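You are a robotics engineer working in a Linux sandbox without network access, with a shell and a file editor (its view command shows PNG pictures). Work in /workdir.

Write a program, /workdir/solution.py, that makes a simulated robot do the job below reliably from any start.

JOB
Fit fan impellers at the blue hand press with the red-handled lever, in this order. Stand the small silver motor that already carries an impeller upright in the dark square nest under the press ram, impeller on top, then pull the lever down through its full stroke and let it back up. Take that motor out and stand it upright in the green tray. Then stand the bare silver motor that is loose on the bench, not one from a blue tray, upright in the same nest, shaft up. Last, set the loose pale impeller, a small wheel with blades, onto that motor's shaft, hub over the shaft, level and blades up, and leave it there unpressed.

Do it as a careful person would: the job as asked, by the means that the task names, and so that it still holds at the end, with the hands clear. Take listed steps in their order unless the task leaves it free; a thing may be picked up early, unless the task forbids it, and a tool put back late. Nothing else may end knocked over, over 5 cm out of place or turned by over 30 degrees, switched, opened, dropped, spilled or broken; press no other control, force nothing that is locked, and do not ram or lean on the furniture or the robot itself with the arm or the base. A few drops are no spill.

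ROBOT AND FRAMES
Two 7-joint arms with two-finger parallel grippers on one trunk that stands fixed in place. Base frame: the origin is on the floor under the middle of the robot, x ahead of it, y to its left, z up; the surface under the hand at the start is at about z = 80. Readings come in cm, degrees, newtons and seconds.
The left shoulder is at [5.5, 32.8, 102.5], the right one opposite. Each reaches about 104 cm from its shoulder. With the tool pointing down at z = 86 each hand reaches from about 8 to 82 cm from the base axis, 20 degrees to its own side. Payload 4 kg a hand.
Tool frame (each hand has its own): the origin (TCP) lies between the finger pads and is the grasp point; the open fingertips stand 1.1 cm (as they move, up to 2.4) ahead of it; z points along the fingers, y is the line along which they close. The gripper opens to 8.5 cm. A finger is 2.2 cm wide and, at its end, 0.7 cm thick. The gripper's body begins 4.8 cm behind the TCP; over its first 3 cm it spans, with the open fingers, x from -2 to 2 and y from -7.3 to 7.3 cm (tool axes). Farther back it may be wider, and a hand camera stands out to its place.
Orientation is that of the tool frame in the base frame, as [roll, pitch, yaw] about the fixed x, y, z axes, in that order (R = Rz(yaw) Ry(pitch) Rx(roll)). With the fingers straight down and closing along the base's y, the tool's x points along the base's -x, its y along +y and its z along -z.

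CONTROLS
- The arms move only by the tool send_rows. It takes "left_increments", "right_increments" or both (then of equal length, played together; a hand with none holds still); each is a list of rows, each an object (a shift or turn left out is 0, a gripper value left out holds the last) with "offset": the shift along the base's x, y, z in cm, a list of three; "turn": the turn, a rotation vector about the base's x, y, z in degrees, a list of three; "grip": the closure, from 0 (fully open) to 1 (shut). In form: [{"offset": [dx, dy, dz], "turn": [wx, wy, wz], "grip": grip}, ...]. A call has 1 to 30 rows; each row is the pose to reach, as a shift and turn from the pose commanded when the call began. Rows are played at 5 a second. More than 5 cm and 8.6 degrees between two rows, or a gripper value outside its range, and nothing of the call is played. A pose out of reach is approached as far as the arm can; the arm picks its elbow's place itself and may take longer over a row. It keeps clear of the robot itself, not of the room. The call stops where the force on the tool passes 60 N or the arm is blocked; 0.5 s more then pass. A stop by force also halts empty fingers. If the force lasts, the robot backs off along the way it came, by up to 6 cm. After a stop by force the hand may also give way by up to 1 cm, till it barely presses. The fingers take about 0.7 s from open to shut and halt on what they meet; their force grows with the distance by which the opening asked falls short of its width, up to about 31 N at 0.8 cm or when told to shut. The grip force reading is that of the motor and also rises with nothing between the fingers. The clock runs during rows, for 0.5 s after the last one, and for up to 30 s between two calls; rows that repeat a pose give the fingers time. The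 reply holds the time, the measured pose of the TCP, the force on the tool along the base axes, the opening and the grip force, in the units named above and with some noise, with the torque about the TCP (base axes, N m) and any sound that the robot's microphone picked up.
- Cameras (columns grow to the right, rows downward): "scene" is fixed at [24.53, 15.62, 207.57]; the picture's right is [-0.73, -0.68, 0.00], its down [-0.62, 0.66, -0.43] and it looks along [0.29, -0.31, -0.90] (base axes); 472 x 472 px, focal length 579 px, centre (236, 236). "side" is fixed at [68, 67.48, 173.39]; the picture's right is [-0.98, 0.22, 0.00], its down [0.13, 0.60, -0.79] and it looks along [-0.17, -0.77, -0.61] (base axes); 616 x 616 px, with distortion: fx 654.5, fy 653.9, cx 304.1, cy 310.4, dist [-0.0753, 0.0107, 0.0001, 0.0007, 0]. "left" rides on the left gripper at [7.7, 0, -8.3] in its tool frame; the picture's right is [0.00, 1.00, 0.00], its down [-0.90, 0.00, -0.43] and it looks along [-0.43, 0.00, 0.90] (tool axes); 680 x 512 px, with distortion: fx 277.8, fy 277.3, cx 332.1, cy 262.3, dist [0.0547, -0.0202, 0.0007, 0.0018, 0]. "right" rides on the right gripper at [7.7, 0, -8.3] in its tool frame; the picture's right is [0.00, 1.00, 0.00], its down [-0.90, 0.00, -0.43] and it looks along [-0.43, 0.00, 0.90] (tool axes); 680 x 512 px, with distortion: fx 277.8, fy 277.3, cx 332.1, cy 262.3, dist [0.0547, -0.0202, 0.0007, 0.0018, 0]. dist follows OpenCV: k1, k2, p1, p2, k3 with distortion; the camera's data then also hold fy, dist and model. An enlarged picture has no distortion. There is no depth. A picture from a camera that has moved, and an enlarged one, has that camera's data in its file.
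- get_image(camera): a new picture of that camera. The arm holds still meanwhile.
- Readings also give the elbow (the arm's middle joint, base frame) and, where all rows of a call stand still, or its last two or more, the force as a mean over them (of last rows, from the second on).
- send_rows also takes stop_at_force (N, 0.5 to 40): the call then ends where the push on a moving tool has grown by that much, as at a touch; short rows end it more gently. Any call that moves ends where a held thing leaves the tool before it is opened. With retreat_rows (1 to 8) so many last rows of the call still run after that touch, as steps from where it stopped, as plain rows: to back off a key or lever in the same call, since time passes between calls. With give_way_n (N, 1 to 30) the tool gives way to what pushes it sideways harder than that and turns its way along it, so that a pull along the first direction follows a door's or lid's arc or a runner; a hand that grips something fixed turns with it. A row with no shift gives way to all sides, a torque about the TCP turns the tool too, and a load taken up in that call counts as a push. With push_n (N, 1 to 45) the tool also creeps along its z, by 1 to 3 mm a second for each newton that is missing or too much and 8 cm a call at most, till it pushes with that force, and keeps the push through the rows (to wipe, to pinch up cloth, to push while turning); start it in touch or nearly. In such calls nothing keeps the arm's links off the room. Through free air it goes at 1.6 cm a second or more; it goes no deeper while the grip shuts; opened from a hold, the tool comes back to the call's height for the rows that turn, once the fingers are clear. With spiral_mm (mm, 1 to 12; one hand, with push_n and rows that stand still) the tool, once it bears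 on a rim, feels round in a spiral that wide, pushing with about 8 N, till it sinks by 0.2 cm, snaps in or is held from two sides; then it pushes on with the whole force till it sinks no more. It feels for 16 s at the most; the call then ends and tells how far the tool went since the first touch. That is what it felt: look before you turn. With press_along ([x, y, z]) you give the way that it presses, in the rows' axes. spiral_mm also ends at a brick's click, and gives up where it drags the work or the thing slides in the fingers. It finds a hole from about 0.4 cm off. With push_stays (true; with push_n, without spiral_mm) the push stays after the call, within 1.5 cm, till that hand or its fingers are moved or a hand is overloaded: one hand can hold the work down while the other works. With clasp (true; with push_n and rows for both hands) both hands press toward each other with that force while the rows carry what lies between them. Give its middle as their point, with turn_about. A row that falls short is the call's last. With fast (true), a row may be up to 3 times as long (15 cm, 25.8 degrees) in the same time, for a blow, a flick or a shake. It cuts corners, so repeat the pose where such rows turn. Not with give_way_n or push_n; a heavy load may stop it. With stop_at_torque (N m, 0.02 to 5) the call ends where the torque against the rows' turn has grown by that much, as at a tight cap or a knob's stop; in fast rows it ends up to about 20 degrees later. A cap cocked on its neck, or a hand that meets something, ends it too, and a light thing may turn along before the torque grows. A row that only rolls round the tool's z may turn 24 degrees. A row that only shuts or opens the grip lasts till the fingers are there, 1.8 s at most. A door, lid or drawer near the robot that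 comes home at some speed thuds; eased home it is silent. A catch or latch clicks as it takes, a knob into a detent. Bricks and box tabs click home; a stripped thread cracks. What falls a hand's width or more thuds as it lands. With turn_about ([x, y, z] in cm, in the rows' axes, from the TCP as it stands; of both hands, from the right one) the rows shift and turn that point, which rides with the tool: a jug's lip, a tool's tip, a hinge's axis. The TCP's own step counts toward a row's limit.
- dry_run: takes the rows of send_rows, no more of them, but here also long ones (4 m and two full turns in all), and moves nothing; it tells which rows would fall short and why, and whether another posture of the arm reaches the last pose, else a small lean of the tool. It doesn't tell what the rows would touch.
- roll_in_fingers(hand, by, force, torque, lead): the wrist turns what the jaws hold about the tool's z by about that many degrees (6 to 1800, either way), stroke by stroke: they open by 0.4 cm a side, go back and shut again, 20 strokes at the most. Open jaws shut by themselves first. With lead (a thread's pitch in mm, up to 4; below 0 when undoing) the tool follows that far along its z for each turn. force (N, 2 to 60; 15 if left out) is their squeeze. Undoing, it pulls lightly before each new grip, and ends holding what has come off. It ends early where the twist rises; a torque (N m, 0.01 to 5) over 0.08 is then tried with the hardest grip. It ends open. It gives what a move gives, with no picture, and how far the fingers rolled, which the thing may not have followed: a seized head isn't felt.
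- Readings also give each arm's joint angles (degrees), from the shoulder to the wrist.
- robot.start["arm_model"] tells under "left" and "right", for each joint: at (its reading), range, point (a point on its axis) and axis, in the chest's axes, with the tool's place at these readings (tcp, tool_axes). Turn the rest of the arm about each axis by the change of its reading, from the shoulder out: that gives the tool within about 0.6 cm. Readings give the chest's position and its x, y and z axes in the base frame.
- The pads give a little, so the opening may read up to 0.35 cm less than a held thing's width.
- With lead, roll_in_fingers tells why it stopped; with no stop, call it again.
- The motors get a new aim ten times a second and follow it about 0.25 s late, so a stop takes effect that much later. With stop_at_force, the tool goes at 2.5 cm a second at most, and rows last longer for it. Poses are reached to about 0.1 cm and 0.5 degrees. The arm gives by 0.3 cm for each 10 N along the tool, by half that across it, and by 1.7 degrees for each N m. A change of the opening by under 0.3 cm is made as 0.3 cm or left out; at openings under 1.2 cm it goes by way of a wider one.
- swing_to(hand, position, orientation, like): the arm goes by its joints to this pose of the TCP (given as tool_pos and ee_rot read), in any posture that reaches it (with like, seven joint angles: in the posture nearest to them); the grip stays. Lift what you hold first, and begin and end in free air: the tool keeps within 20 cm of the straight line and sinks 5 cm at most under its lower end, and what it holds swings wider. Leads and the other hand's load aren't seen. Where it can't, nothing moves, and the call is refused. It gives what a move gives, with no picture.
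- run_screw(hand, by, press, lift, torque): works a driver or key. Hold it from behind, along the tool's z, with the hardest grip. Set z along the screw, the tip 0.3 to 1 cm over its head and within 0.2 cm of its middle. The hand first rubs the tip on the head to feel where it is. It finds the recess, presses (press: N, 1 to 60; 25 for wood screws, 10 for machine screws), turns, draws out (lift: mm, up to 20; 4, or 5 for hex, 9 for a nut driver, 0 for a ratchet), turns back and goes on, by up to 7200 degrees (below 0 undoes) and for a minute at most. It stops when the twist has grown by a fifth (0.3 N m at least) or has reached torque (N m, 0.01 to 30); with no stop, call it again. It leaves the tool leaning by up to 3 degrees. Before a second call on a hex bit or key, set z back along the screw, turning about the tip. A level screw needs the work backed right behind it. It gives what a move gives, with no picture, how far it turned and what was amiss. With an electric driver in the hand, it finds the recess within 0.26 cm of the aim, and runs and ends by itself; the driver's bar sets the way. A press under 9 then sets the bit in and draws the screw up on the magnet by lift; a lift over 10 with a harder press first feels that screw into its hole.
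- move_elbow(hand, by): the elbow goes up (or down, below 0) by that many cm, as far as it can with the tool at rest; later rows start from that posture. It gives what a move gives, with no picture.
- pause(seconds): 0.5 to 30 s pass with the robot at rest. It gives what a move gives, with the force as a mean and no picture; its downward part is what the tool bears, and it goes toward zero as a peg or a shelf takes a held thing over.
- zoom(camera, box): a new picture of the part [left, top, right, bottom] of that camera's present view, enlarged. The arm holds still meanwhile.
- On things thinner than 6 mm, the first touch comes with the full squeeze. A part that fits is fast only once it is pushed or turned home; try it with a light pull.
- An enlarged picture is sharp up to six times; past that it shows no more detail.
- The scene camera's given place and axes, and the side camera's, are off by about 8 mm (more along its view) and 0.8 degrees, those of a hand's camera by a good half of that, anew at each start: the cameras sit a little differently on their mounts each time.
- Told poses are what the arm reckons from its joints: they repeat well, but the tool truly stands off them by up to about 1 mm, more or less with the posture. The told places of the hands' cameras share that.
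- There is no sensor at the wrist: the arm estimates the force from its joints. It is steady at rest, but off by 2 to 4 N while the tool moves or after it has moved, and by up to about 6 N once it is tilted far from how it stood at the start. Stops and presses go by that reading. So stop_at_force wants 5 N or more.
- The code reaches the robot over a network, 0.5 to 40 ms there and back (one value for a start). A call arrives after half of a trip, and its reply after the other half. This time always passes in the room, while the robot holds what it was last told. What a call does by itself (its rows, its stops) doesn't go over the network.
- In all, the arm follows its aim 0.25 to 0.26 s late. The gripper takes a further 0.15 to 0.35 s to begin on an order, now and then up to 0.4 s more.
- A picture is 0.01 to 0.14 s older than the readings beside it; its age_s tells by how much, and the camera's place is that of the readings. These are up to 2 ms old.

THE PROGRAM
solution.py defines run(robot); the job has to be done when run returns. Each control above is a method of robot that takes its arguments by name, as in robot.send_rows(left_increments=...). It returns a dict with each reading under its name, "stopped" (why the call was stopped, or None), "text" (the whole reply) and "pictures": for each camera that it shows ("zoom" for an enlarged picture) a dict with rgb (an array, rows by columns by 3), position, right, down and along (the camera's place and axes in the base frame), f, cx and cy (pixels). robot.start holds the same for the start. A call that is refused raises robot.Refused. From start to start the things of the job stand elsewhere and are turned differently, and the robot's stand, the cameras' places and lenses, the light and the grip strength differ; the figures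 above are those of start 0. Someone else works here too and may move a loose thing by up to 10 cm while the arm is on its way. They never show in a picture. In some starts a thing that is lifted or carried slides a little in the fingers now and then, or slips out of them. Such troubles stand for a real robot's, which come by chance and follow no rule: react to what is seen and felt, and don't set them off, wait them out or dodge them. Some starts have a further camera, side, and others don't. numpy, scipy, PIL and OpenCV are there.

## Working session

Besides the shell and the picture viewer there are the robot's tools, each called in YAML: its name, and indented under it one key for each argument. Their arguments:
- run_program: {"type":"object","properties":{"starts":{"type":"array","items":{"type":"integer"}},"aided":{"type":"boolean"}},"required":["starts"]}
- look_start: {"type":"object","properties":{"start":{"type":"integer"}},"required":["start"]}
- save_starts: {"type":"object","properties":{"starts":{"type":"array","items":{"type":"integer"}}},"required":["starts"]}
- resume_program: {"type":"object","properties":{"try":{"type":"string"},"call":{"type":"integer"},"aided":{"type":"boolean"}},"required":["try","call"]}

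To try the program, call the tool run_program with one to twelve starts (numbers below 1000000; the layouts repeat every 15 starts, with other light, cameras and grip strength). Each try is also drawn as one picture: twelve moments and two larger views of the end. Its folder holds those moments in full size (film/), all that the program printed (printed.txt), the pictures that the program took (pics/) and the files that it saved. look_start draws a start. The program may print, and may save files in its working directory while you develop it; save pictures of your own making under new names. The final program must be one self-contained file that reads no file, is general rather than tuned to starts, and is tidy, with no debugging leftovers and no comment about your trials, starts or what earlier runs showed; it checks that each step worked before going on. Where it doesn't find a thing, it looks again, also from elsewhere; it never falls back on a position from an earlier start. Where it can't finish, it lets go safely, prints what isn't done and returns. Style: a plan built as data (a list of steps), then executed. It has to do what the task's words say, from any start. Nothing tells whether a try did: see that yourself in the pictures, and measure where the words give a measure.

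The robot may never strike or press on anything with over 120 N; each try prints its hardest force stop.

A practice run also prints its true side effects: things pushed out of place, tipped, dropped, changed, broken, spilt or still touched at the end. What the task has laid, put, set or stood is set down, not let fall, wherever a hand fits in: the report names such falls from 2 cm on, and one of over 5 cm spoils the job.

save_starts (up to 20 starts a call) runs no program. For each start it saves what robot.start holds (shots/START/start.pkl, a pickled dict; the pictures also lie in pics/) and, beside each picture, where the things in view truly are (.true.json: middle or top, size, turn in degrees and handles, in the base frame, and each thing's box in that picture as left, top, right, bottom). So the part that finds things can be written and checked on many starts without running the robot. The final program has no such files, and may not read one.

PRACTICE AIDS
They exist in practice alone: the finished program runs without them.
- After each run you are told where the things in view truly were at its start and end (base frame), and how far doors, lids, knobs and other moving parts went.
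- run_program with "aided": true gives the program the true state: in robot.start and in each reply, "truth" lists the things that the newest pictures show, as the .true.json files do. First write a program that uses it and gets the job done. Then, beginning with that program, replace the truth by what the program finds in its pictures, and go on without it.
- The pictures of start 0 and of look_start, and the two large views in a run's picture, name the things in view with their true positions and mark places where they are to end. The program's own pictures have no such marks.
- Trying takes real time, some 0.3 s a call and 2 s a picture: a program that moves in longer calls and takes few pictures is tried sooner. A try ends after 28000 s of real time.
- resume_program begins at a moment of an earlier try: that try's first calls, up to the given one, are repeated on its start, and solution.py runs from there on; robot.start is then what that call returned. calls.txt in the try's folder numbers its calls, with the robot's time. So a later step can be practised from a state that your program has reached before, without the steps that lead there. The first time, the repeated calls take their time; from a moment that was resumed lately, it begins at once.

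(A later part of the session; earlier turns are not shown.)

```bash
cd /workdir && cat src/p3b_models.py src/p3c_scene.py src/p4_plan.py
```

```text
def block(x, y, z):
    return grid(x, y, z)


def turned(profile, sides):
    """Corners of a round solid, from its (radius, height) pairs."""
    return np.vstack([ring(radius, height, sides) for radius, height in profile])


def walls(outer, inner, heights):
    (x, y), (i, j) = outer, inner
    return [solid for side in (-1, 1) for solid in (block([-x, x], [side * j, side * y], heights),
                                                    block([side * i, side * x], [-y, y], heights))]


def pad_model(opening):
    """Both finger pads in the tool's frame: a light plate and its dark rubber, rounded at the tip."""
    tip, arc = pad_tip(opening), np.radians([0, 30, 60, 90])
    half = np.vstack([[1.1, tip - 3.74], np.column_stack([0.6 + 0.5 * np.cos(arc), tip - 0.5 + 0.5 * np.sin(arc)])])
    outline = np.vstack([half, half * [-1, 1]])
    return Model([np.array([[x, side * (opening / 2 + y), z] for x, z in outline for y in layer])
                  for side in (-1, 1) for layer in ((0, 0.147), (0.147, 0.655))], 0.1)


def gripper_model(opening):
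    """The gripper in the tool's frame, roughly: it only serves to tell what the camera cannot see."""
    tip, inner = pad_tip(opening), opening / 2
    solids = [block([-3.9, 3.9], [-2.2, 2.2], [-12, -6.2])]
    for side in ([1, 1, 1], [1, -1, 1]):
        solids += [block([-1.15, 1.15], [inner - 0.03, inner + 0.7], [tip - 3.8, tip + 0.03]) * side,
                   np.vstack([block([-0.9, 0.9], [inner + 0.6, inner + 1.3], [tip - 0.6]),
                              block([-1.4, 1.4], [inner + 0.1, inner + 2.0], [tip - 4.0])]) * side,
                   np.vstack([block([-1.9, 1.9], [inner + 0.1, inner + 2.6], [tip - 4.3]),
                              block([-2.0, 2.0], [0.6, 8.5], [-8.5])]) * side]
    return Model(solids, 5.0)


WHEEL_SOLIDS = [turned([(2.55, 0), (2.59, 0.04), (2.59, 0.11), (2.55, 0.15)], 24),
                turned([(0.49, 0.15), (0.49, 1.46), (0.4, WHEEL_HEIGHT)], 12),
                *[block([0.735, 0.858], [0.648, 2.355], [0.15, 1.35]) @ turn(blade * BLADE_PITCH * UP)
                  for blade in range(11)]]
MOTOR_SOLIDS = [turned([(1.32, 0), (1.4, 0.08), (1.4, 0.22), (1.35, 0.27)], 20),
                turned([(1.38, 0.27), (1.38, 3.685), (1.265, MOTOR_BODY)], 20),
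                turned([(0.475, MOTOR_BODY), (0.475, 4.05), (0.425, 4.1)], 12),
                turned([(0.123, 4.1), (0.123, SHAFT_TIP)], 10)]
WHEEL_MODEL, MOTOR_MODEL = Model(WHEEL_SOLIDS, 0.2), Model(MOTOR_SOLIDS, 0.1)
PRESS_MODEL = Model([np.vstack([block([-5.6, 14.35], [-7.5, 7.5], [-NEST_HEIGHT, -0.8]),
                                block([-6.1, 14.85], [-8, 8], [-3.3, -1.3])]),
                     *walls((2.65, 2.65), (2.13, 2.13), [-0.8, 0.5]), block([-2.6, 2.6], [-2.6, 2.6], [-0.8, 0]),
                     *[turned([(0.57, -0.8), (0.57, -0.5)], 10) + bolt for bolt in grid([-4.6, 13], [-6.5, 6.5], [0])],
                     np.vstack([block([6.87, 14], [-3.2, 3.2], [-0.8]), block([5.5, 12], [-3.2, 3.2], [16.5])]),
                     block([-1.2, 1.2], [-1.2, 1.2], [11.3, 16.5]), block([-3.2, 12], [-3.7, 3.7], [16.5, 24.8])], 0.4)
TRAY_MODEL = Model([*walls(TRAY_HALF - 0.4, TRAY_HALF - TRAY_WALL, [0, 2.6]), block([-12, 12], [-8.5, 8.5], [0, TRAY_FLOOR]),
                    *walls(TRAY_HALF, TRAY_HALF - TRAY_WALL, [2.6, TRAY_HEIGHT])], 0.6)

PRESS_PATTERN = [(rectangle(-10, 6, -12, 12), -0.3), (rectangle(-6.5, 6, -8.5, 8.5), 0),
                 (rectangle(-5.6, 6, -7.5, 7.5), 0.45), (rectangle(-2.6, 2.6, -2.6, 2.6), -0.25)]
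TRAY_PATTERN = [(rectangle(-15, 15, -11.5, 11.5), -0.5), (rectangle(-12.4, 12.4, -8.9, 8.9), 0.5)]
WHEEL_PATTERN = [(ring(radius, 0, 24), weight) for radius, weight in ((3.9, -0.5), (2.9, 0), (2.4, 0.35), (1.7, 0.15))]
MOTOR_PATTERN = [(ring(radius, 0, 24), weight)
                 for radius, weight in ((2.4, -0.4), (1.6, 0), (1.15, 0.45), (0.6, 0), (0.35, -0.15))]
HEAP_PATTERN = [(ring(radius, 0, 24), weight) for radius, weight in ((5.4, -0.5), (4.2, 0), (1.2, 0.5))]


@dataclass(frozen=True)
class Looks:
    """How a part shows in pictures."""
    model: Model  # the edges that are fitted
    seat: Pose  # that model's place on the part
    good: float  # the share of them that a good fit matches
    bulk: Model  # what it hides
    height: float  # of the pale face by which it is searched for
    radius: float
    pattern: list


@cache
def looks(kind):
    """An upright part is measured by its top alone, a fallen one by all of it."""
    solids = [turned([(radius, bottom), (radius, top)], 12) for radius, bottom, top in kind.upright.bulk]
    if kind is BARE:
        return Looks(MOTOR_MODEL, standing([0, 0, 0]), 0.45, Model(solids, 1.0), MOTOR_BODY, 0.9, MOTOR_PATTERN)
    if kind is kind.upright:
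        return Looks(WHEEL_MODEL, standing(kind.wheel * UP), 0.55, Model(solids, 1.0), kind.wheel + 0.6, 1.9, WHEEL_PATTERN)
    wheel = [] if kind.wheel is None else [solid + kind.wheel * UP for solid in WHEEL_SOLIDS]
    model = Model(MOTOR_SOLIDS * (kind.upright is not WHEEL) + wheel, 0.15)
    middle = kind.rest.place(kind.upright.bulk[-1][2] / 2 * UP)
    return Looks(model, kind.rest, 0.5, Model([kind.rest.place(solid) for solid in solids], 1.0), middle[2], 0.7, HEAP_PATTERN)


# -------------------------------------------------------------------------------------- the scene

BENCH_LEVEL = 80.0  # about; it is measured at the press
POOR_FIT = 0.68  # as a part of a good one


@dataclass
class Load:
    """The part in the hand, with its pose in the tool's frame."""
    kind: Kind
    grip: Grip
    pose: Pose


def best_place(scores, height):
    cell = np.unravel_index(scores.argmax(), MAP_SHAPE)
    return MAP_POINTS[cell] + height * UP, cell


class Scene:
    """What is known of the bench, and the looks of the hand's camera that keep it up to date."""

    def __init__(self, robot, arm):
        self.robot, self.arm = robot, arm
        self.lens = robot.start["pictures"][arm.side]
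        self.mounting = self.press = self.tray = self.former_tray = self.bench = self.clutter = None
        self.loose = [FITTED, WHEEL, BARE]  # the parts that are not in the hand
        self.parts = {}  # poses of those whose place is known
        self.load = None

    @property
    def level(self):
        return BENCH_LEVEL if self.press is None else self.press.at[2] - NEST_HEIGHT

    # Pictures

    def calibrate(self):
        """Find how the camera truly sits on the hand, from where it shows the finger pads."""
        self.arm.settle()
        width, height = np.shape(self.lens["rgb"])[1::-1]
        box = [0.19 * width, 0.53 * height, 0.81 * width, height]
        data = self.robot.zoom(camera=self.arm.side, box=box)["pictures"]["zoom"]
        told = Pose(np.array(data["position"]),
                    Rotation.from_matrix(np.column_stack([data["right"], data["down"], data["along"]])).as_matrix())
        pictures, pads, random = [Picture(data, told)], pad_model(self.arm.opening), np.random.default_rng(0)
        best = self.arm.pose, 0.0
        for attempt in range(600):
            middle, spread = (best[0].at, 0.3) if attempt % 2 else (self.arm.position, 0.6)
            guess = Pose(middle + spread * random.normal(size=3), self.arm.axes)
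            best = max(best, fit(pads, guess, pictures, [0.6] * 6, 0.5), key=share_of)
            if attempt > 60 and share_of(best) > 0.68:
                self.mounting = fit(pads, best[0], pictures, [0.6] * 6, 0.1)[0].relative(told)
                return

    def picture(self, around=None, radius=4.0):
        """A new picture, or an enlarged one round a point; None if that point is out of view."""
        self.arm.settle()
        camera, hand = self.arm.pose.carry(self.mounting), [(gripper_model(self.arm.opening), self.arm.pose)]
        if around is None:
            return Picture(self.robot.get_image(camera=self.arm.side)["pictures"][self.arm.side], camera, hand)
        view = Picture(self.lens, camera)
        pixels = view.project(around + ring(radius, 0, 12) @ camera.axes.T)
        if not view.inside(view.project(around)):
            return None
        box = np.clip([pixels.min(0), pixels.max(0)], 0, view.size).ravel().tolist()
        return Picture(self.robot.zoom(camera=self.arm.side, box=box)["pictures"]["zoom"], camera, hand)

    def things(self, without=None):
        """The known things as models and poses, to tell what they hide."""
        known = [(PRESS_MODEL, self.press), (TRAY_MODEL, self.tray)]
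        held = [(self.load.kind, self.arm.pose.carry(self.load.pose))] if self.load else []
        known += [(looks(kind).bulk, pose) for kind, pose in [*self.parts.items(), *held] if kind is not without]
        return [(model, pose) for model, pose in known if pose is not None and model is not without]

    def in_view(self, picture, points, without):
        """The pixels of those points that a picture shows."""
        pixels = picture.project(points)
        seen = picture.inside(pixels)
        for model, pose in picture.hand + self.things(without):
            seen &= ~model.hides(pose.local(points), pose.local(picture.camera.at))
        return pixels[seen]

    # The press, the tray and the rest of the bench

    def find_press(self, pictures):
        scores, yaws = match(pictures, "blue", self.level + NEST_HEIGHT + PLATE[4], PRESS_PATTERN, spaced(-40, 40, 8))
        at, cell = best_place(scores, self.level + NEST_HEIGHT)
        if scores[cell] > 0.6:
            pose = standing(at, yaws[cell])
            for reach, rise in ((1.2, 0), (0.5, 0.7 * (len(pictures) > 1))):
                pose, share = fit(PRESS_MODEL, pose, pictures, [1, 1, rise, 0, 0, 4], reach, self.things(PRESS_MODEL))
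            log("press", scores[cell], share, pose.at, pose.yaw)
            if share > 0.25:
                self.press = pose

    def find_tray(self, pictures):
        scores, yaws = match(pictures, "tray", self.level + 2.5, TRAY_PATTERN, spaced(0, 175, 5))
        at, cell = best_place(scores, self.level)
        pose, share = self.fit_tray(standing(at, yaws[cell]), pictures)
        log("tray", scores[cell], share, pose.at, pose.yaw)
        self.former_tray = self.tray or self.former_tray
        self.tray = pose if scores[cell] > 0.5 and share > 0.3 else None

    def fit_tray(self, guess, pictures):
        return fit(TRAY_MODEL, guess, pictures, [0.7, 0.7, 0, 0, 0, 3], 0.8, self.things(TRAY_MODEL))

    def check_tray(self, picture):
        """Search for the tray anew if the picture shows a good part of its place, but not its edges there."""
        x, y = TRAY_HALF - TRAY_WALL
        rim = np.vstack([grid(spaced(-x, x, 1), [-y, y], [TRAY_HEIGHT]), grid([-x, x], spaced(-y, y, 1), [TRAY_HEIGHT])])
        if self.tray is not None and len(self.in_view(picture, self.tray.place(rim), TRAY_MODEL)) > len(rim) / 5:
            pose, share = self.fit_tray(self.tray, [picture])
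            log("tray check", share, np.linalg.norm(pose.at - self.tray.at), len(self.in_view(picture, self.tray.place(rim), TRAY_MODEL)))
            if share < 0.24 or np.linalg.norm(pose.at - self.tray.at) > 1.3:
                log("tray gone")
                self.find_tray([picture])

    def map_bench(self, pictures):
        """Map the bench's top, a bluer green than the floor, and whatever unknown stands on it."""
        views = [each.chart(np.dstack([each.colours["green"], each.colours["green"] * each.colours["blueness"],
                                       np.ones_like(each.past_hand)])
                            * (each.past_hand * each.uncovered(self.things()))[..., None], self.level)
                 for each in pictures]
        green, blueness, seen = np.moveaxis(sum(views), -1, 0)
        blueness = blueness / np.maximum(green, 0.1)
        mat = (green > 0.5) & (blueness > np.median(blueness[green > 0.5]) - 0.04)
        outline = np.vstack([MAP_POINTS[ndimage.binary_opening(mat, disc(1.5))], self.press.place(rectangle(*PLATE))])
        self.bench = draw(np.zeros(MAP_SHAPE, np.uint8), outline, 1) > 0
        self.clutter = ndimage.binary_opening(self.bench & (seen > 0.8) & (green < 0.4), disc(1.0))

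    def ground(self, kind, points):
        """The height of what a part would rest on at these places."""
        x, y, _ = np.moveaxis(self.press.local(points), -1, 0)
        heights = np.full(x.shape, self.level)
        if self.tray is not None:
            heights[np.all(np.abs(self.tray.local(points)[..., :2]) < TRAY_HALF, -1)] += TRAY_FLOOR
        heights[(x > PLATE[0]) & (x < PLATE[1]) & (np.abs(y) < PLATE[3])] = self.press.at[2] + PLATE[4]
        heights[np.maximum(np.abs(x), np.abs(y)) < NEST_HALF] = self.press.at[2] + NEST_RIM * (kind.bulk[0][0] > NEST_HALF)
        if kind is WHEEL and BARE in self.parts:
            tip = self.parts[BARE].place([0, 0, SHAFT_TIP])
            heights[np.linalg.norm((points - tip)[..., :2], axis=-1) < 1.0] = tip[2]
        return heights

    # The parts

    def form(self, kind):
        """What a loose part was last seen as: itself, or fallen over."""
        return next(each for each in self.loose if each.upright is kind.upright)

    def measure(self, kind, guesses, freedom=(0.6, 0.6, 0.6, 3, 3, 10), radius=4.0):
        """A part's pose, fitted in an enlarged picture from one of the guesses, and how well (1 is good)."""
        look, fallen, others = looks(kind), isinstance(kind, Fallen), self.things(kind)
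        picture = self.picture(guesses[0].place(look.height * UP), radius + 3 * fallen)
        if picture is None:
            return None, 0.0
        if fallen:
            guesses = overlays(look.seat.place(look.model.points), picture, guesses[0].at, others)[:8]
            freedom = [0.6, 0.6, 0.6, 8, 8, 10]
        spins, best = [0] if kind.wheel is None else np.arange(4) * BLADE_PITCH / 4, (None, POOR_FIT * look.good)
        for guess in guesses:
            starts = [guess.carry(look.seat).carry(standing([0, 0, 0], spin)) for spin in spins]
            best = max([best] + [fit(look.model, start, [picture], freedom, 0.6, others) for start in starts], key=share_of)
            if share_of(best) > look.good and not fallen:
                break
        if best[0] is None:
            log("no fit", kind.name, guesses[0].at)
            return None, 0.0
        pose, share = fit(look.model, best[0], [picture], freedom, 0.15, others)
        if fallen:
            middle = pose.place(kind.upright.bulk[-1][2] / 2 * UP)
            pose = standing(middle - look.height * UP, np.degrees(np.arctan2(pose.axes[1, 2], pose.axes[0, 2])))
        else:
            pose = pose.carry(standing(-look.seat.at))
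        log(kind.name, round(share, 2), pose.at, pose.yaw, pose.lean)
        return pose, share / look.good

    def above_ground(self, kind, pose):
        face = looks(kind).height * UP
        return (pose.place(face) - face)[2] - self.ground(kind, pose.at[None])[0]

    def grounded(self, kind, pose):
        """The pose moved along the line of sight onto what the part rests on, if it is near enough for that."""
        face, above = looks(kind).height * UP, self.above_ground(kind, pose)
        if abs(above) > 0.8 or pose.lean > 5:
            return pose
        sight = pose.place(face) - self.arm.pose.place(self.mounting.at)
        return standing(pose.place(face) - face - above * sight / sight[2], pose.yaw)

    def candidates(self, kind, picture):
        """Where a picture may show a part: on the bench, on the press or on the bare motor; best first."""
        look, ground, found = looks(kind), self.ground(kind, MAP_POINTS), []
        known = [(looks(each).bulk, pose) for each, pose in self.parts.items() if (each, kind) != (BARE, WHEEL)]
        for level in self.level + np.array([0.1, NEST_HEIGHT - 0.2, NEST_HEIGHT + SHAFT_TIP]):
            here = (np.abs(ground - level) < 0.8) & (True if self.bench is None else self.bench)
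            if here.any():
                scores = match([picture], "pale", level + look.height, look.pattern, others=known)[0] * here
                peaks = (scores > 0.62) & (scores == cv2.dilate(scores, disc(3)))
                found += zip(scores[peaks], MAP_POINTS[peaks] + level * UP)
        for score, at in sorted(found, key=lambda each: -each[0])[:3]:
            log("candidate", kind.name, score, at)
            yield kind, standing(at)

    def search(self, kind, picture):
        """Measure a part where it was; failing that, look for it all over a picture, upright or fallen."""
        last = [(kind, self.parts.pop(kind))] if kind in self.parts else []
        forms = [kind.upright] + [each for each in FALLEN if each.upright is kind.upright and self.bench is not None]
        best = POOR_FIT, kind, None
        for form, guess in chain(last, *(self.candidates(form, picture) for form in forms)):
            pose, rating = self.measure(form, [guess])
            if rating > best[0] and -1.5 < self.above_ground(form, pose) < 1.5 + isinstance(form, Fallen):
                best = rating, form, self.grounded(form, pose)
                if rating > 1:
                    break
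        _, form, pose = best
        if pose is not None:
            self.loose[self.loose.index(kind)], self.parts[form] = form, pose
            log("   snapped", form.name, pose.at)

    def look(self, closely=None):
        """Take a picture: measure one part, forget what has left its place and search for what is missing."""
        picture = self.picture()
        if self.press is None:
            self.find_press([picture])
        if self.press is not None:
            for kind, pose in list(self.parts.items()):
                pixels = self.in_view(picture, pose.place(ring(looks(kind).radius, looks(kind).height, 16)), kind)
                if kind is not closely and len(pixels) >= 12 and picture.sample(picture.colours["green"], pixels[None]).mean() > 0.6:
                    log("gone", kind.name)
                    del self.parts[kind]
            for kind in sorted(self.loose, key=lambda each: each is not closely):
                if kind is closely or kind not in self.parts:
                    self.search(kind, picture)
        return picture


# ------------------------------------------------------------------------------- finding the way

MARGINS = (1.5, 1.0, 0.6, 0.25)
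MOVED_AT_MOST = 10.0  # how far someone else may have shifted a thing


def hand_cloud(tilt, opening, held=None, grip=None, sag=0.0):
    """Points on the hand and on what it holds, from the TCP: ahead, to the left, up."""
    tip, inner, knuckle = pad_tip(opening), opening / 2, 4.6 + 0.32 * opening
    points = [grid([-1.1, 1.1], [inner, inner + 0.75], spaced(tip - 3.75, tip, 1.0))]
    sides = [-1, 1] if tilt < STEEP else [-1]
    for z in spaced(tip - 3.2, -7.8, 1.0):
        outer = np.interp(-z, [3.2 - tip, 4.8], [inner + 1.4, knuckle])
        across = spaced(0 if z < -4.8 else inner, outer, 1.2)
        points.append(grid(np.multiply(sides, 1.95 if z < -3 else 1.35), across, [z]))
    for z in np.r_[spaced(-7.8, -20, 1.3), -23, -27, -31, -35]:
        body = ring(3.8 if z > -12.5 else 4.7, z, 16)
        points.append(body if tilt < STEEP else body[body[:, 0] < 0.01])
    points.append(grid([-5.4], [0, 1.3, 2.6], spaced(-12.2, -8.5, 1.3)))
    points += [grid([6.4, 9.8], [0, 1.5], [-11.4, -8.2]), grid([7.6], [0, 4.5], [-15, -12.6])]
    points = np.vstack(points)
    points = np.unique(np.vstack([points, points * [1, -1, 1]]).round(3), axis=0) @ tool_axes(0, tilt).T
    if held:
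        body = [ring(radius, z, 12) for radius, bottom, top in held.bulk for z in (bottom - sag, top)]
        points = np.vstack([points, np.vstack(body) + [grip.back, 0, -grip.up]])
    return points


class Room:
    """Maps of how high things stand on the bench and how low they hang over it."""

    def __init__(self, scene, without=None):
        self.level = scene.level
        self.floor = np.full(MAP_SHAPE, -np.inf, np.float32)
        self.ceiling = np.full(MAP_SHAPE, np.inf, np.float32)
        self.grown = {}
        solids = [scene.press.place(rectangle(*box)) for box in PRESS_STANDING]
        solids += [scene.press.place(rectangle(-NEST_OUTER, NEST_OUTER, -NEST_OUTER, NEST_OUTER, NEST_RIM))]
        if scene.tray is not None:
            solids += [scene.tray.place(wall) for wall in tray_walls(TRAY_HEIGHT)]
        elif scene.former_tray is not None:
            x, y = TRAY_HALF + MOVED_AT_MOST
            solids += [scene.former_tray.place(rectangle(-x, x, -y, y, TRAY_HEIGHT))]
        for kind, pose in scene.parts.items():
            if kind is not without:
                solids += [pose.place(np.vstack([ring(radius, z, 16) for z in (bottom, top)]))
                           for radius, bottom, top in kind.bulk]
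        for solid in sorted(solids, key=lambda points: points[:, 2].max()):
            draw(self.floor, solid, solid[:, 2].max())
        for box in reversed(PRESS_HANGING):
            solid = scene.press.place(rectangle(*box))
            draw(self.ceiling, solid, solid[0, 2])
        self.floor[scene.clutter] = self.level + 40

    def limits(self, poses, cloud, margin):
        """Lowest and highest TCP height at each pose that keeps this far beside everything."""
        if margin not in self.grown:
            self.grown[margin] = cv2.dilate(self.floor, disc(margin)), cv2.erode(self.ceiling, disc(margin))
        floor, ceiling = self.grown[margin]
        yaw = np.radians(poses[..., 3:]).astype(np.float32)
        ahead, left, up = cloud.T.astype(np.float32)
        cells = ((poses[..., :2] - MAP_CORNER) / CELL + 0.5).astype(np.float32)
        row = cells[..., :1] + (np.cos(yaw) * ahead - np.sin(yaw) * left) / CELL
        column = cells[..., 1:] + (np.sin(yaw) * ahead + np.cos(yaw) * left) / CELL
        cell = (np.clip(row, 0, MAP_SHAPE[0] - 1).astype(np.int32) * MAP_SHAPE[1]
                + np.clip(column, 0, MAP_SHAPE[1] - 1).astype(np.int32))
        return (floor.ravel()[cell] - up).max(-1), (ceiling.ravel()[cell] - up).min(-1)

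    def clearance(self, poses, cloud, rise):
        """The widest margin with which the hand can stand at each pose and rise from it; 0 if none."""
        best = np.zeros(len(poses))
        for margin in reversed(MARGINS):
            low, high = self.limits(poses, cloud, margin)
            best[(low + min(margin, 0.35) <= poses[:, 2]) & (poses[:, 2] + rise + 0.5 <= high)] = margin
        return best


def route(arm, room, start, goal, cloud, tilt, lowest):
    """A curve of poses (x, y, z, yaw) from over the start to over the goal, short and low.

    Carrying low keeps a slip from becoming a fall. Curves with two free control points are
    compared; each gets the least height that clears what is under the hand.
    """
    def curves(controls, count):
        t = np.linspace(0, 1, count)[:, None]
        return (start + t * (goal - start) + 3 * t * (1 - t) ** 2 * controls[:, :1]
                + 3 * t ** 2 * (1 - t) * controls[:, 1:])

    def lifted(paths, margin):
        low, high = room.limits(paths, cloud, margin)
        low = ndimage.maximum_filter1d(np.maximum(low + 1.0, lowest), 2, axis=1)
        steps = np.linalg.norm(np.diff(paths, axis=1) * [1, 1, 0, 0.2], axis=-1)
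        along = np.cumsum(np.pad(steps, ((0, 0), (1, 0))), axis=1)
        paths[..., 2] = (low[:, None] - np.abs(along[:, None] - along[..., None])).max(-1)
        slack = arm.slack(paths[..., :3], paths[..., 3], tilt)
        cost = np.sum(steps * (1 + 0.7 * (paths[:, 1:, 2] - lowest) + np.maximum(2 - slack[:, 1:], 0)), axis=1)
        allowed = np.minimum(slack[:, [0, -1]].min(axis=1, keepdims=True) - 0.5, 0)
        blocked = (paths[..., 2] > np.minimum(high - 0.5, lowest + 20)) | (slack < allowed)
        return np.where(blocked.any(axis=1) | (goal[2] > high[:, -1]), np.inf, cost)

    random = np.random.default_rng(0)
    for margin in MARGINS:
        controls = random.normal(size=(300, 2, 4)) * [20, 20, 0, 40] * np.linspace(0, 1, 300)[:, None, None]
        costs = lifted(curves(controls, 24), margin)
        nearby = controls[costs.argmin()] + random.normal(size=(100, 2, 4)) * [3, 3, 0, 8]
        controls, costs = np.vstack([controls, nearby]), np.r_[costs, lifted(curves(nearby, 24), margin)]
        paths = curves(controls[np.argsort(costs)[:12]], 100)
        costs = lifted(paths, margin)
        if np.isfinite(costs.min()):
            return paths[costs.argmin()]
    return None
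```

```bash
cd /workdir && sed -n 1,330p src/p5_job.py
```

```text
# ------------------------------------------------------------------------------------- the places

HOVER = 6.8  # how far over a grip the hand waits and looks


class Place:
    """Where a part is to stand: the spots (x, y, z, approach) on offer, and whether a part sits there."""
    standoff, height = 0.0, 0.8  # how far before and above the spot the carrying ends
    tolerance = 0.25  # how far beside the spot a part may be let go
    grips = slice(None)  # which of a part's grips suit the place
    final = True  # whether a part that is found there can be left as it is

    def renew(self, scene, spot):
        """The spot after a last look from close by; None if another has to be chosen."""
        return spot

    def viewpoint(self, scene, tool):
        """Where the hand goes from the pose in which it let go, to look at the result."""
        return tool + [0, 0, HOVER, 0]


class Nest(Place):
    grips = slice(1)

    def spots(self, scene):
        return grid(*scene.press.at[:, None], scene.press.yaw + spaced(-35, 35, 5))

    def holds(self, scene, pose):
        offset = pose.at - scene.press.at
        return np.hypot(*offset[:2]) < 0.45 and abs(offset[2]) < 0.3 and pose.lean < 5

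    def viewpoint(self, scene, tool=None):
        return BY_THE_BODY.tool(np.r_[scene.press.at + HOVER * UP, scene.press.yaw])


class Tray(Place):
    def spots(self, scene):
        reach = TRAY_HALF - TRAY_WALL - 3.2
        feet = scene.tray.place(grid(spaced(-reach[0], reach[0], 1.4), spaced(-reach[1], reach[1], 1.6), [TRAY_FLOOR]))
        return np.vstack([grid(*foot[:, None], spaced(-130, 40, 7.5)) for foot in feet])

    def holds(self, scene, pose):
        if scene.tray is None:
            return False
        inside = scene.tray.local(pose.at)
        return np.all(np.abs(inside[:2]) < TRAY_HALF - TRAY_WALL - 1.2) and inside[2] < 1.0 and pose.lean < 6

    def renew(self, scene, spot):
        before = scene.tray
        scene.check_tray(scene.picture())
        if scene.tray is None:
            raise Trouble("the tray is not where it was")
        return spot if scene.tray is before else None


class Shaft(Place):
    standoff, height, tolerance, grips = 8.0, -3.5, 0.035, slice(1)

    def spots(self, scene):
        return grid(*scene.parts[BARE].place([0, 0, SHAFT_TIP])[:, None], scene.press.yaw + spaced(-8, 8, 4))

    def holds(self, scene, pose):
        if BARE not in scene.parts:
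            return False
        offset = pose.at - scene.parts[BARE].place([0, 0, SHAFT_TIP])
        return np.hypot(*offset[:2]) < 0.3 and abs(offset[2]) < 0.4 and pose.lean < 6

    def renew(self, scene, spot):
        """Only check that the motor stands where the steeper look from above has found it."""
        seen, _ = scene.measure(BARE, [scene.parts[BARE]], [0.6, 0.6, 0.05, 0, 0, 0])
        if seen is None or np.linalg.norm(seen.at - scene.parts[BARE].at) > 0.4:
            del scene.parts[BARE]
            raise Trouble("the bare motor is not where it was")
        return spot

    def viewpoint(self, scene, tool):
        return tool + np.r_[2 * UP - 7 * heading(tool[3]), 0]


class OpenBench(Place):
    """Free bench near a point, from where a part can be taken with level fingers."""
    final = False

    def __init__(self, near):
        self.near = near

    def feet(self, scene, span):
        feet = grid(*(self.near[:2, None] + spaced(-span, span, 3)), [scene.level])
        inland = ndimage.distance_transform_edt(scene.bench) * CELL
        feet = feet[np.array([inland[cell_of(foot)] > 6 for foot in feet]) & (scene.ground(BARE, feet) == scene.level)]
        around = np.vstack([ring(radius, 0, 24) for radius in (2, 4, 6)])
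        return feet[Room(scene).limits(np.column_stack([feet, np.zeros(len(feet))]), around, 1.0)[0] < scene.level]

    def spots(self, scene):
        return np.vstack([np.empty((0, 4))] + [grid(*foot[:, None], spaced(-180, 120, 20)) for foot in self.feet(scene, 21)])

    def holds(self, scene, pose):
        return pose.lean < 5


class Clearing(OpenBench):
    """Free bench where the hand can turn a fallen part up: across the arm's reach, so the wrist stays bent."""

    def __init__(self, near, kind, turn_up):
        super().__init__(near)
        self.kind, self.turn_up, self.grips = kind, turn_up, slice(1) if turn_up else slice(1, None)

    def spots(self, scene):
        feet, room, first, last = self.feet(scene, 60), Room(scene, without=self.kind), self.kind.grips[0], self.kind.raised_grip
        outward = np.degrees(np.arctan2(*(feet - scene.arm.shoulder).T[1::-1]))
        spots = np.vstack([np.column_stack([feet, outward + side]) for side in (-95, -75, -55, 55, 75, 95)])
        for tilt in spaced(first.tilt, last.tilt, 15):
            spots = spots[scene.arm.slack(spots[:, :3] + 5 * UP, spots[:, 3], tilt) > 3]
        for grip in (first, last):
            spots = spots[room.clearance(grip.tool(spots), hand_cloud(grip.tilt, grip.opening), HOVER) >= 1]
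        return spots


# ---------------------------------------------------------------------------------------- the job

CARRY_GAP, TRAVEL_HEIGHT, LEVER_TILT, LOOKOUT_TILT = 1.7, 10.0, 87, 36
HOME = np.array([47.0, -7.0, 102.0, -45.0])  # free air in front of the machines, where the wrist changes its bend
LOOKOUTS = np.array([[[42, 26, 108, -5], [42, 2, 108, 0], [42, -22, 108, -15]],
                     [[36, -12, 108, -20], [36, 12, 108, -5], [36, 36, 108, 0]]], float)


class NoWay(Trouble):
    """The part cannot be taken where it stands in a way that suits its place."""


class Job:
    def __init__(self, robot):
        self.robot = robot
        self.arm = Arm(robot, "left")
        self.scene = Scene(robot, self.arm)
        self.nest_gauged = False  # whether the nest's height was measured on the motor in it
        self.dropped = None  # a part that has left the fingers, and is to be set down anew wherever it landed

    # Moving about

    @property
    def here(self):
        return np.r_[self.arm.position, self.arm.yaw]

    def follow(self, path, tilts, step):
        """Go along planned poses at an even pace, with a short rest at either end."""
        lengths = np.linalg.norm(np.diff(path, axis=0) * [1, 1, 1, 0.45], axis=1)
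        along = np.r_[0, np.cumsum(lengths)]
        table = np.column_stack([path, np.linspace(*tilts, len(path))])
        marks = np.r_[0, spaced(0, along[-1], step), along[-1]]
        rows = np.column_stack([np.interp(marks, along, column) for column in table.T])
        self.arm.follow([(row[:3], tool_axes(*row[3:])) for row in rows], 1.05 * step)

    def cross(self, goal, tilt):
        """Take the empty hand to a pose (x, y, z, yaw), over the low things and round the tall ones."""
        tilts = (self.arm.tilt, tilt)
        if np.any(np.abs(self.here - goal) > [0.4, 0.4, 0.4, 1.5]) or abs(tilts[0] - tilt) > 1.5:
            cloud = np.vstack([hand_cloud(each, self.arm.opening) for each in tilts])
            lowest = max(self.scene.level + TRAVEL_HEIGHT, min(self.here[2], goal[2]))
            path = route(self.arm, Room(self.scene), self.here, goal, cloud, tilt, lowest)
            if path is None:
                raise Trouble("no free way for the hand")
            self.follow(np.vstack([self.here, path, goal]), tilts, 3.5)
        self.arm.raise_elbow()

    def travel(self, goal, tilt, opening):
        """Go to a pose, by way of home if the wrist has to bend the other way for it."""
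        angles = self.arm.reading("joint angles")
        if angles[5] > 0 and self.arm.tilt > STEEP:
            self.cross(np.r_[self.here[:2], max(self.here[2], self.scene.level + TRAVEL_HEIGHT), self.here[3]], 0)
            angles = self.arm.reading("joint angles")
        if (angles[5] > 0) != (tilt < STEEP) or abs(angles[4]) > 135:
            self.cross(HOME, 0 if self.arm.tilt < STEEP else 70)
            self.arm.swing(self.arm.posture(HOME, max(tilt, 0)))
        self.cross(goal, tilt)
        if abs(self.arm.opening - opening) > 0.3:
            self.arm.set_opening(opening)

    # Looking

    def get_ready(self):
        """Turn the right arm aside, bring the left one into its working posture and look over the bench."""
        other = Arm(self.robot, "right")
        angles = other.reading("joint angles")
        wanted = -70 * np.sign(other.model_axes[0, 2])
        first = np.clip(angles[0] + wanted, *(other.limits[0] + [6, -6])) - angles[0]
        angles[0] += first
        angles[2] += (wanted - first) * np.sign(other.model_axes[0, 2] * other.model_axes[2, 2])
        other.swing(angles)
        self.arm.swing(self.arm.posture(LOOKOUTS[0, 0], LOOKOUT_TILT))
        self.survey()

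    def survey(self):
        """Look over the bench from high up; from further places as long as something is missing."""
        scene, pictures = self.scene, []
        if scene.clutter is not None:
            self.travel(LOOKOUTS[0, 0], LOOKOUT_TILT, FULL_OPENING)
        for lookouts in LOOKOUTS:
            for lookout in lookouts:
                self.follow(np.array([self.here, lookout]), (LOOKOUT_TILT, LOOKOUT_TILT), 4.0)
                if scene.mounting is None:
                    scene.calibrate()
                if scene.mounting is not None:
                    pictures.append(scene.look())
            if scene.press is not None:
                if scene.clutter is None:
                    scene.find_press(pictures)
                scene.find_tray(pictures)
                scene.map_bench(pictures)
                if scene.tray is not None and len(scene.parts) == len(scene.loose):
                    return
        if scene.press is None:
            raise Trouble("the press is not to be seen")

    def find(self, kind, place):
        """Make sure that the part and its place are known; tells whether it is itself or has fallen over."""
        def missing():
            if self.scene.form(kind) not in self.scene.parts:
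                return kind.name
            return "green tray" if isinstance(place, Tray) and self.scene.tray is None else None

        if missing():
            self.survey()
        if missing():
            raise Trouble(f"the {missing()} is not to be seen")
        return self.scene.form(kind)

    # Taking and setting down

    def rate(self, room, grip, poses, rise):
        """A cost for each hand pose: low with room round the fingers and the arm far from its limits."""
        slack = np.minimum(*(self.arm.slack(poses[:, :3] + up * UP, poses[:, 3], grip.tilt) for up in (0, rise)))
        clearance = room.clearance(poses, hand_cloud(grip.tilt, grip.opening), rise)
        cost = 15 / np.maximum(clearance, 0.01) + 2.5 * np.maximum(5 - slack, 0)
        return np.where((clearance > 0) & (slack > 0), cost, np.inf)

    def carrying_way(self, room, kind, grip, start, spot, place):
        goal = grip.tool(spot) - place.standoff * np.r_[heading(spot[3]), 0] + [0, 0, place.height, 0]
        cloud = hand_cloud(grip.tilt, grip.width, kind, grip, sag=CARRY_GAP - 1)
        path = route(self.arm, room, start, goal, cloud, grip.tilt, self.scene.level + grip.up + CARRY_GAP)
        if path is not None and path[-1, 2] < goal[2]:
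            path[:, 2] = np.maximum(path[:, 2], goal[2] - np.linalg.norm(path[:, :2] - goal[:2], axis=1))
        return path

    def pair(self, kind, grip, starts, costs, place):
        """Of the hand poses to start from and the place's spots, the best two that have a way between them."""
        room, spots = Room(self.scene, without=kind), place.spots(self.scene)
        spots[:, 3] = grip.approach(spots[:, 3])
        costs = (costs[:, None] + np.linalg.norm((starts[:, None] - spots) * [0.3, 0.3, 0, 0.12], axis=-1)
                 + self.rate(room, grip, grip.tool(spots), 1.0 if place.standoff else HOVER))
        for _ in range(5):
            if not np.isfinite(costs).any():
                break
            start, spot = np.unravel_index(costs.argmin(), costs.shape)
            if self.carrying_way(room, kind, grip, starts[start], spots[spot], place) is not None:
                return starts[start], spots[spot]
            costs[np.ix_(np.abs(starts[:, 3] - starts[start, 3]) < 20, np.abs(spots[:, 3] - spots[spot, 3]) < 20)] = np.inf
        return None

    def choose(self, kind, place):
        """The grip, the direction to take the part from, and the spot to set it on."""
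        room, part, press = Room(self.scene, without=kind), self.scene.parts[kind], self.scene.press
        under_ram = np.linalg.norm((part.at - press.at)[:2]) < 4
        yaws = press.yaw + spaced(-45, 45, 5) if under_ram else spaced(-180, 120, 5)
        for grip in kind.grips[place.grips]:
            takes = grip.tool(grid(*part.at[:, None], yaws if grip.turn is None else [grip.approach(part.yaw)]))
            costs = self.rate(room, grip, takes, HOVER)
            found = np.isfinite(costs).any() and self.pair(kind, grip, takes, costs, place)
            if found:
                return grip, found[0][3], found[1]
        raise NoWay(f"no free way to take the {kind.name} and set it down")

    def approach(self, kind, place):
        """Hover over the part until what is seen there agrees with the plan; None if it needs no moving."""
        scene = self.scene
        for count in range(6):
            if self.find(kind, place) is not kind:
                raise Trouble(f"the {kind.name} is not as it was")
            if place.final and kind is not self.dropped and place.holds(scene, scene.parts[kind]):
                return None
            grip, yaw, spot = self.choose(kind, place)
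            parts, tray = dict(scene.parts), scene.tray
            self.travel(grip.tool(np.r_[parts[kind].at + HOVER * UP, yaw]), grip.tilt, grip.opening)
            picture = scene.look(closely=kind)
            if not count:
                scene.check_tray(picture)
            if len(scene.parts) < len(parts) or tray is not None and scene.tray is None:
                self.survey()
            elif scene.tray is tray and all(each in parts and np.linalg.norm(pose.at - parts[each].at) < 0.6
                                            for each, pose in scene.parts.items()):
                seen = yaw if grip.turn is None else grip.approach(scene.parts[kind].yaw)
                if abs(seen - yaw) < 10:
                    return grip, seen, spot
        raise Trouble(f"the {kind.name} does not stay put")

    def take(self, kind, grip, yaw):
        """From hovering, sink round the part and close the fingers on it."""
        part = self.scene.parts[kind]
        position, axes = grip.tool(np.r_[part.at, yaw])[:3], tool_axes(yaw, grip.tilt)
        self.arm.follow([(position + (HOVER - 1) * UP, axes)], 1.0)
        if self.arm.send([(position + height * UP, axes) for height in spaced(HOVER - 1.4, 0, 0.45)], stop_at_force=9):
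            raise Trouble("the fingers met something on their way down")
        self.arm.set_opening(0)
        log("TAKEN", kind.name, grip.tilt, grip.up, self.arm.opening)
        self.scene.load, self.dropped = Load(kind, grip, self.arm.pose.relative(part)), None
        self.scene.loose.remove(kind)
        del self.scene.parts[kind]
        if not self.holding():
            raise Trouble(f"the fingers did not close on the {kind.name}")

    def holding(self):
        width = self.scene.load.grip.width if self.scene.load else np.nan
        return max(width - 0.65, width / 2) < self.arm.opening < width + 0.35

    def in_hand(self):
        """The pose of the held part, as the camera shows it; it may have slid down and tipped forward."""
        kind, tool = self.scene.load.kind, self.arm.pose
        if not self.holding():
            raise Trouble(f"the {kind.name} has left the fingers")
        last, side = tool.carry(self.scene.load.pose), np.cross(UP, heading(self.arm.yaw))
        if self.scene.load.grip.blind or isinstance(kind, Fallen):
            return last
        pivot = tool.at + self.scene.load.grip.back * heading(self.arm.yaw)
        guesses = [Pose(pivot + turn(lean * side) @ (last.at - drop * UP - pivot), turn(lean * side) @ last.axes)
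                   for lean in (0, 10, 20, 30, -10) for drop in (0, 0.5, 1.0, 1.5)]
        pose, _ = self.scene.measure(kind, guesses, [0.5, 0.5, 0.5, 6, 6, 10], 4.5)
        if pose is None:
            raise Trouble(f"the {kind.name} is not seen in the fingers")
        self.scene.load.pose = tool.relative(pose)
        return pose
```

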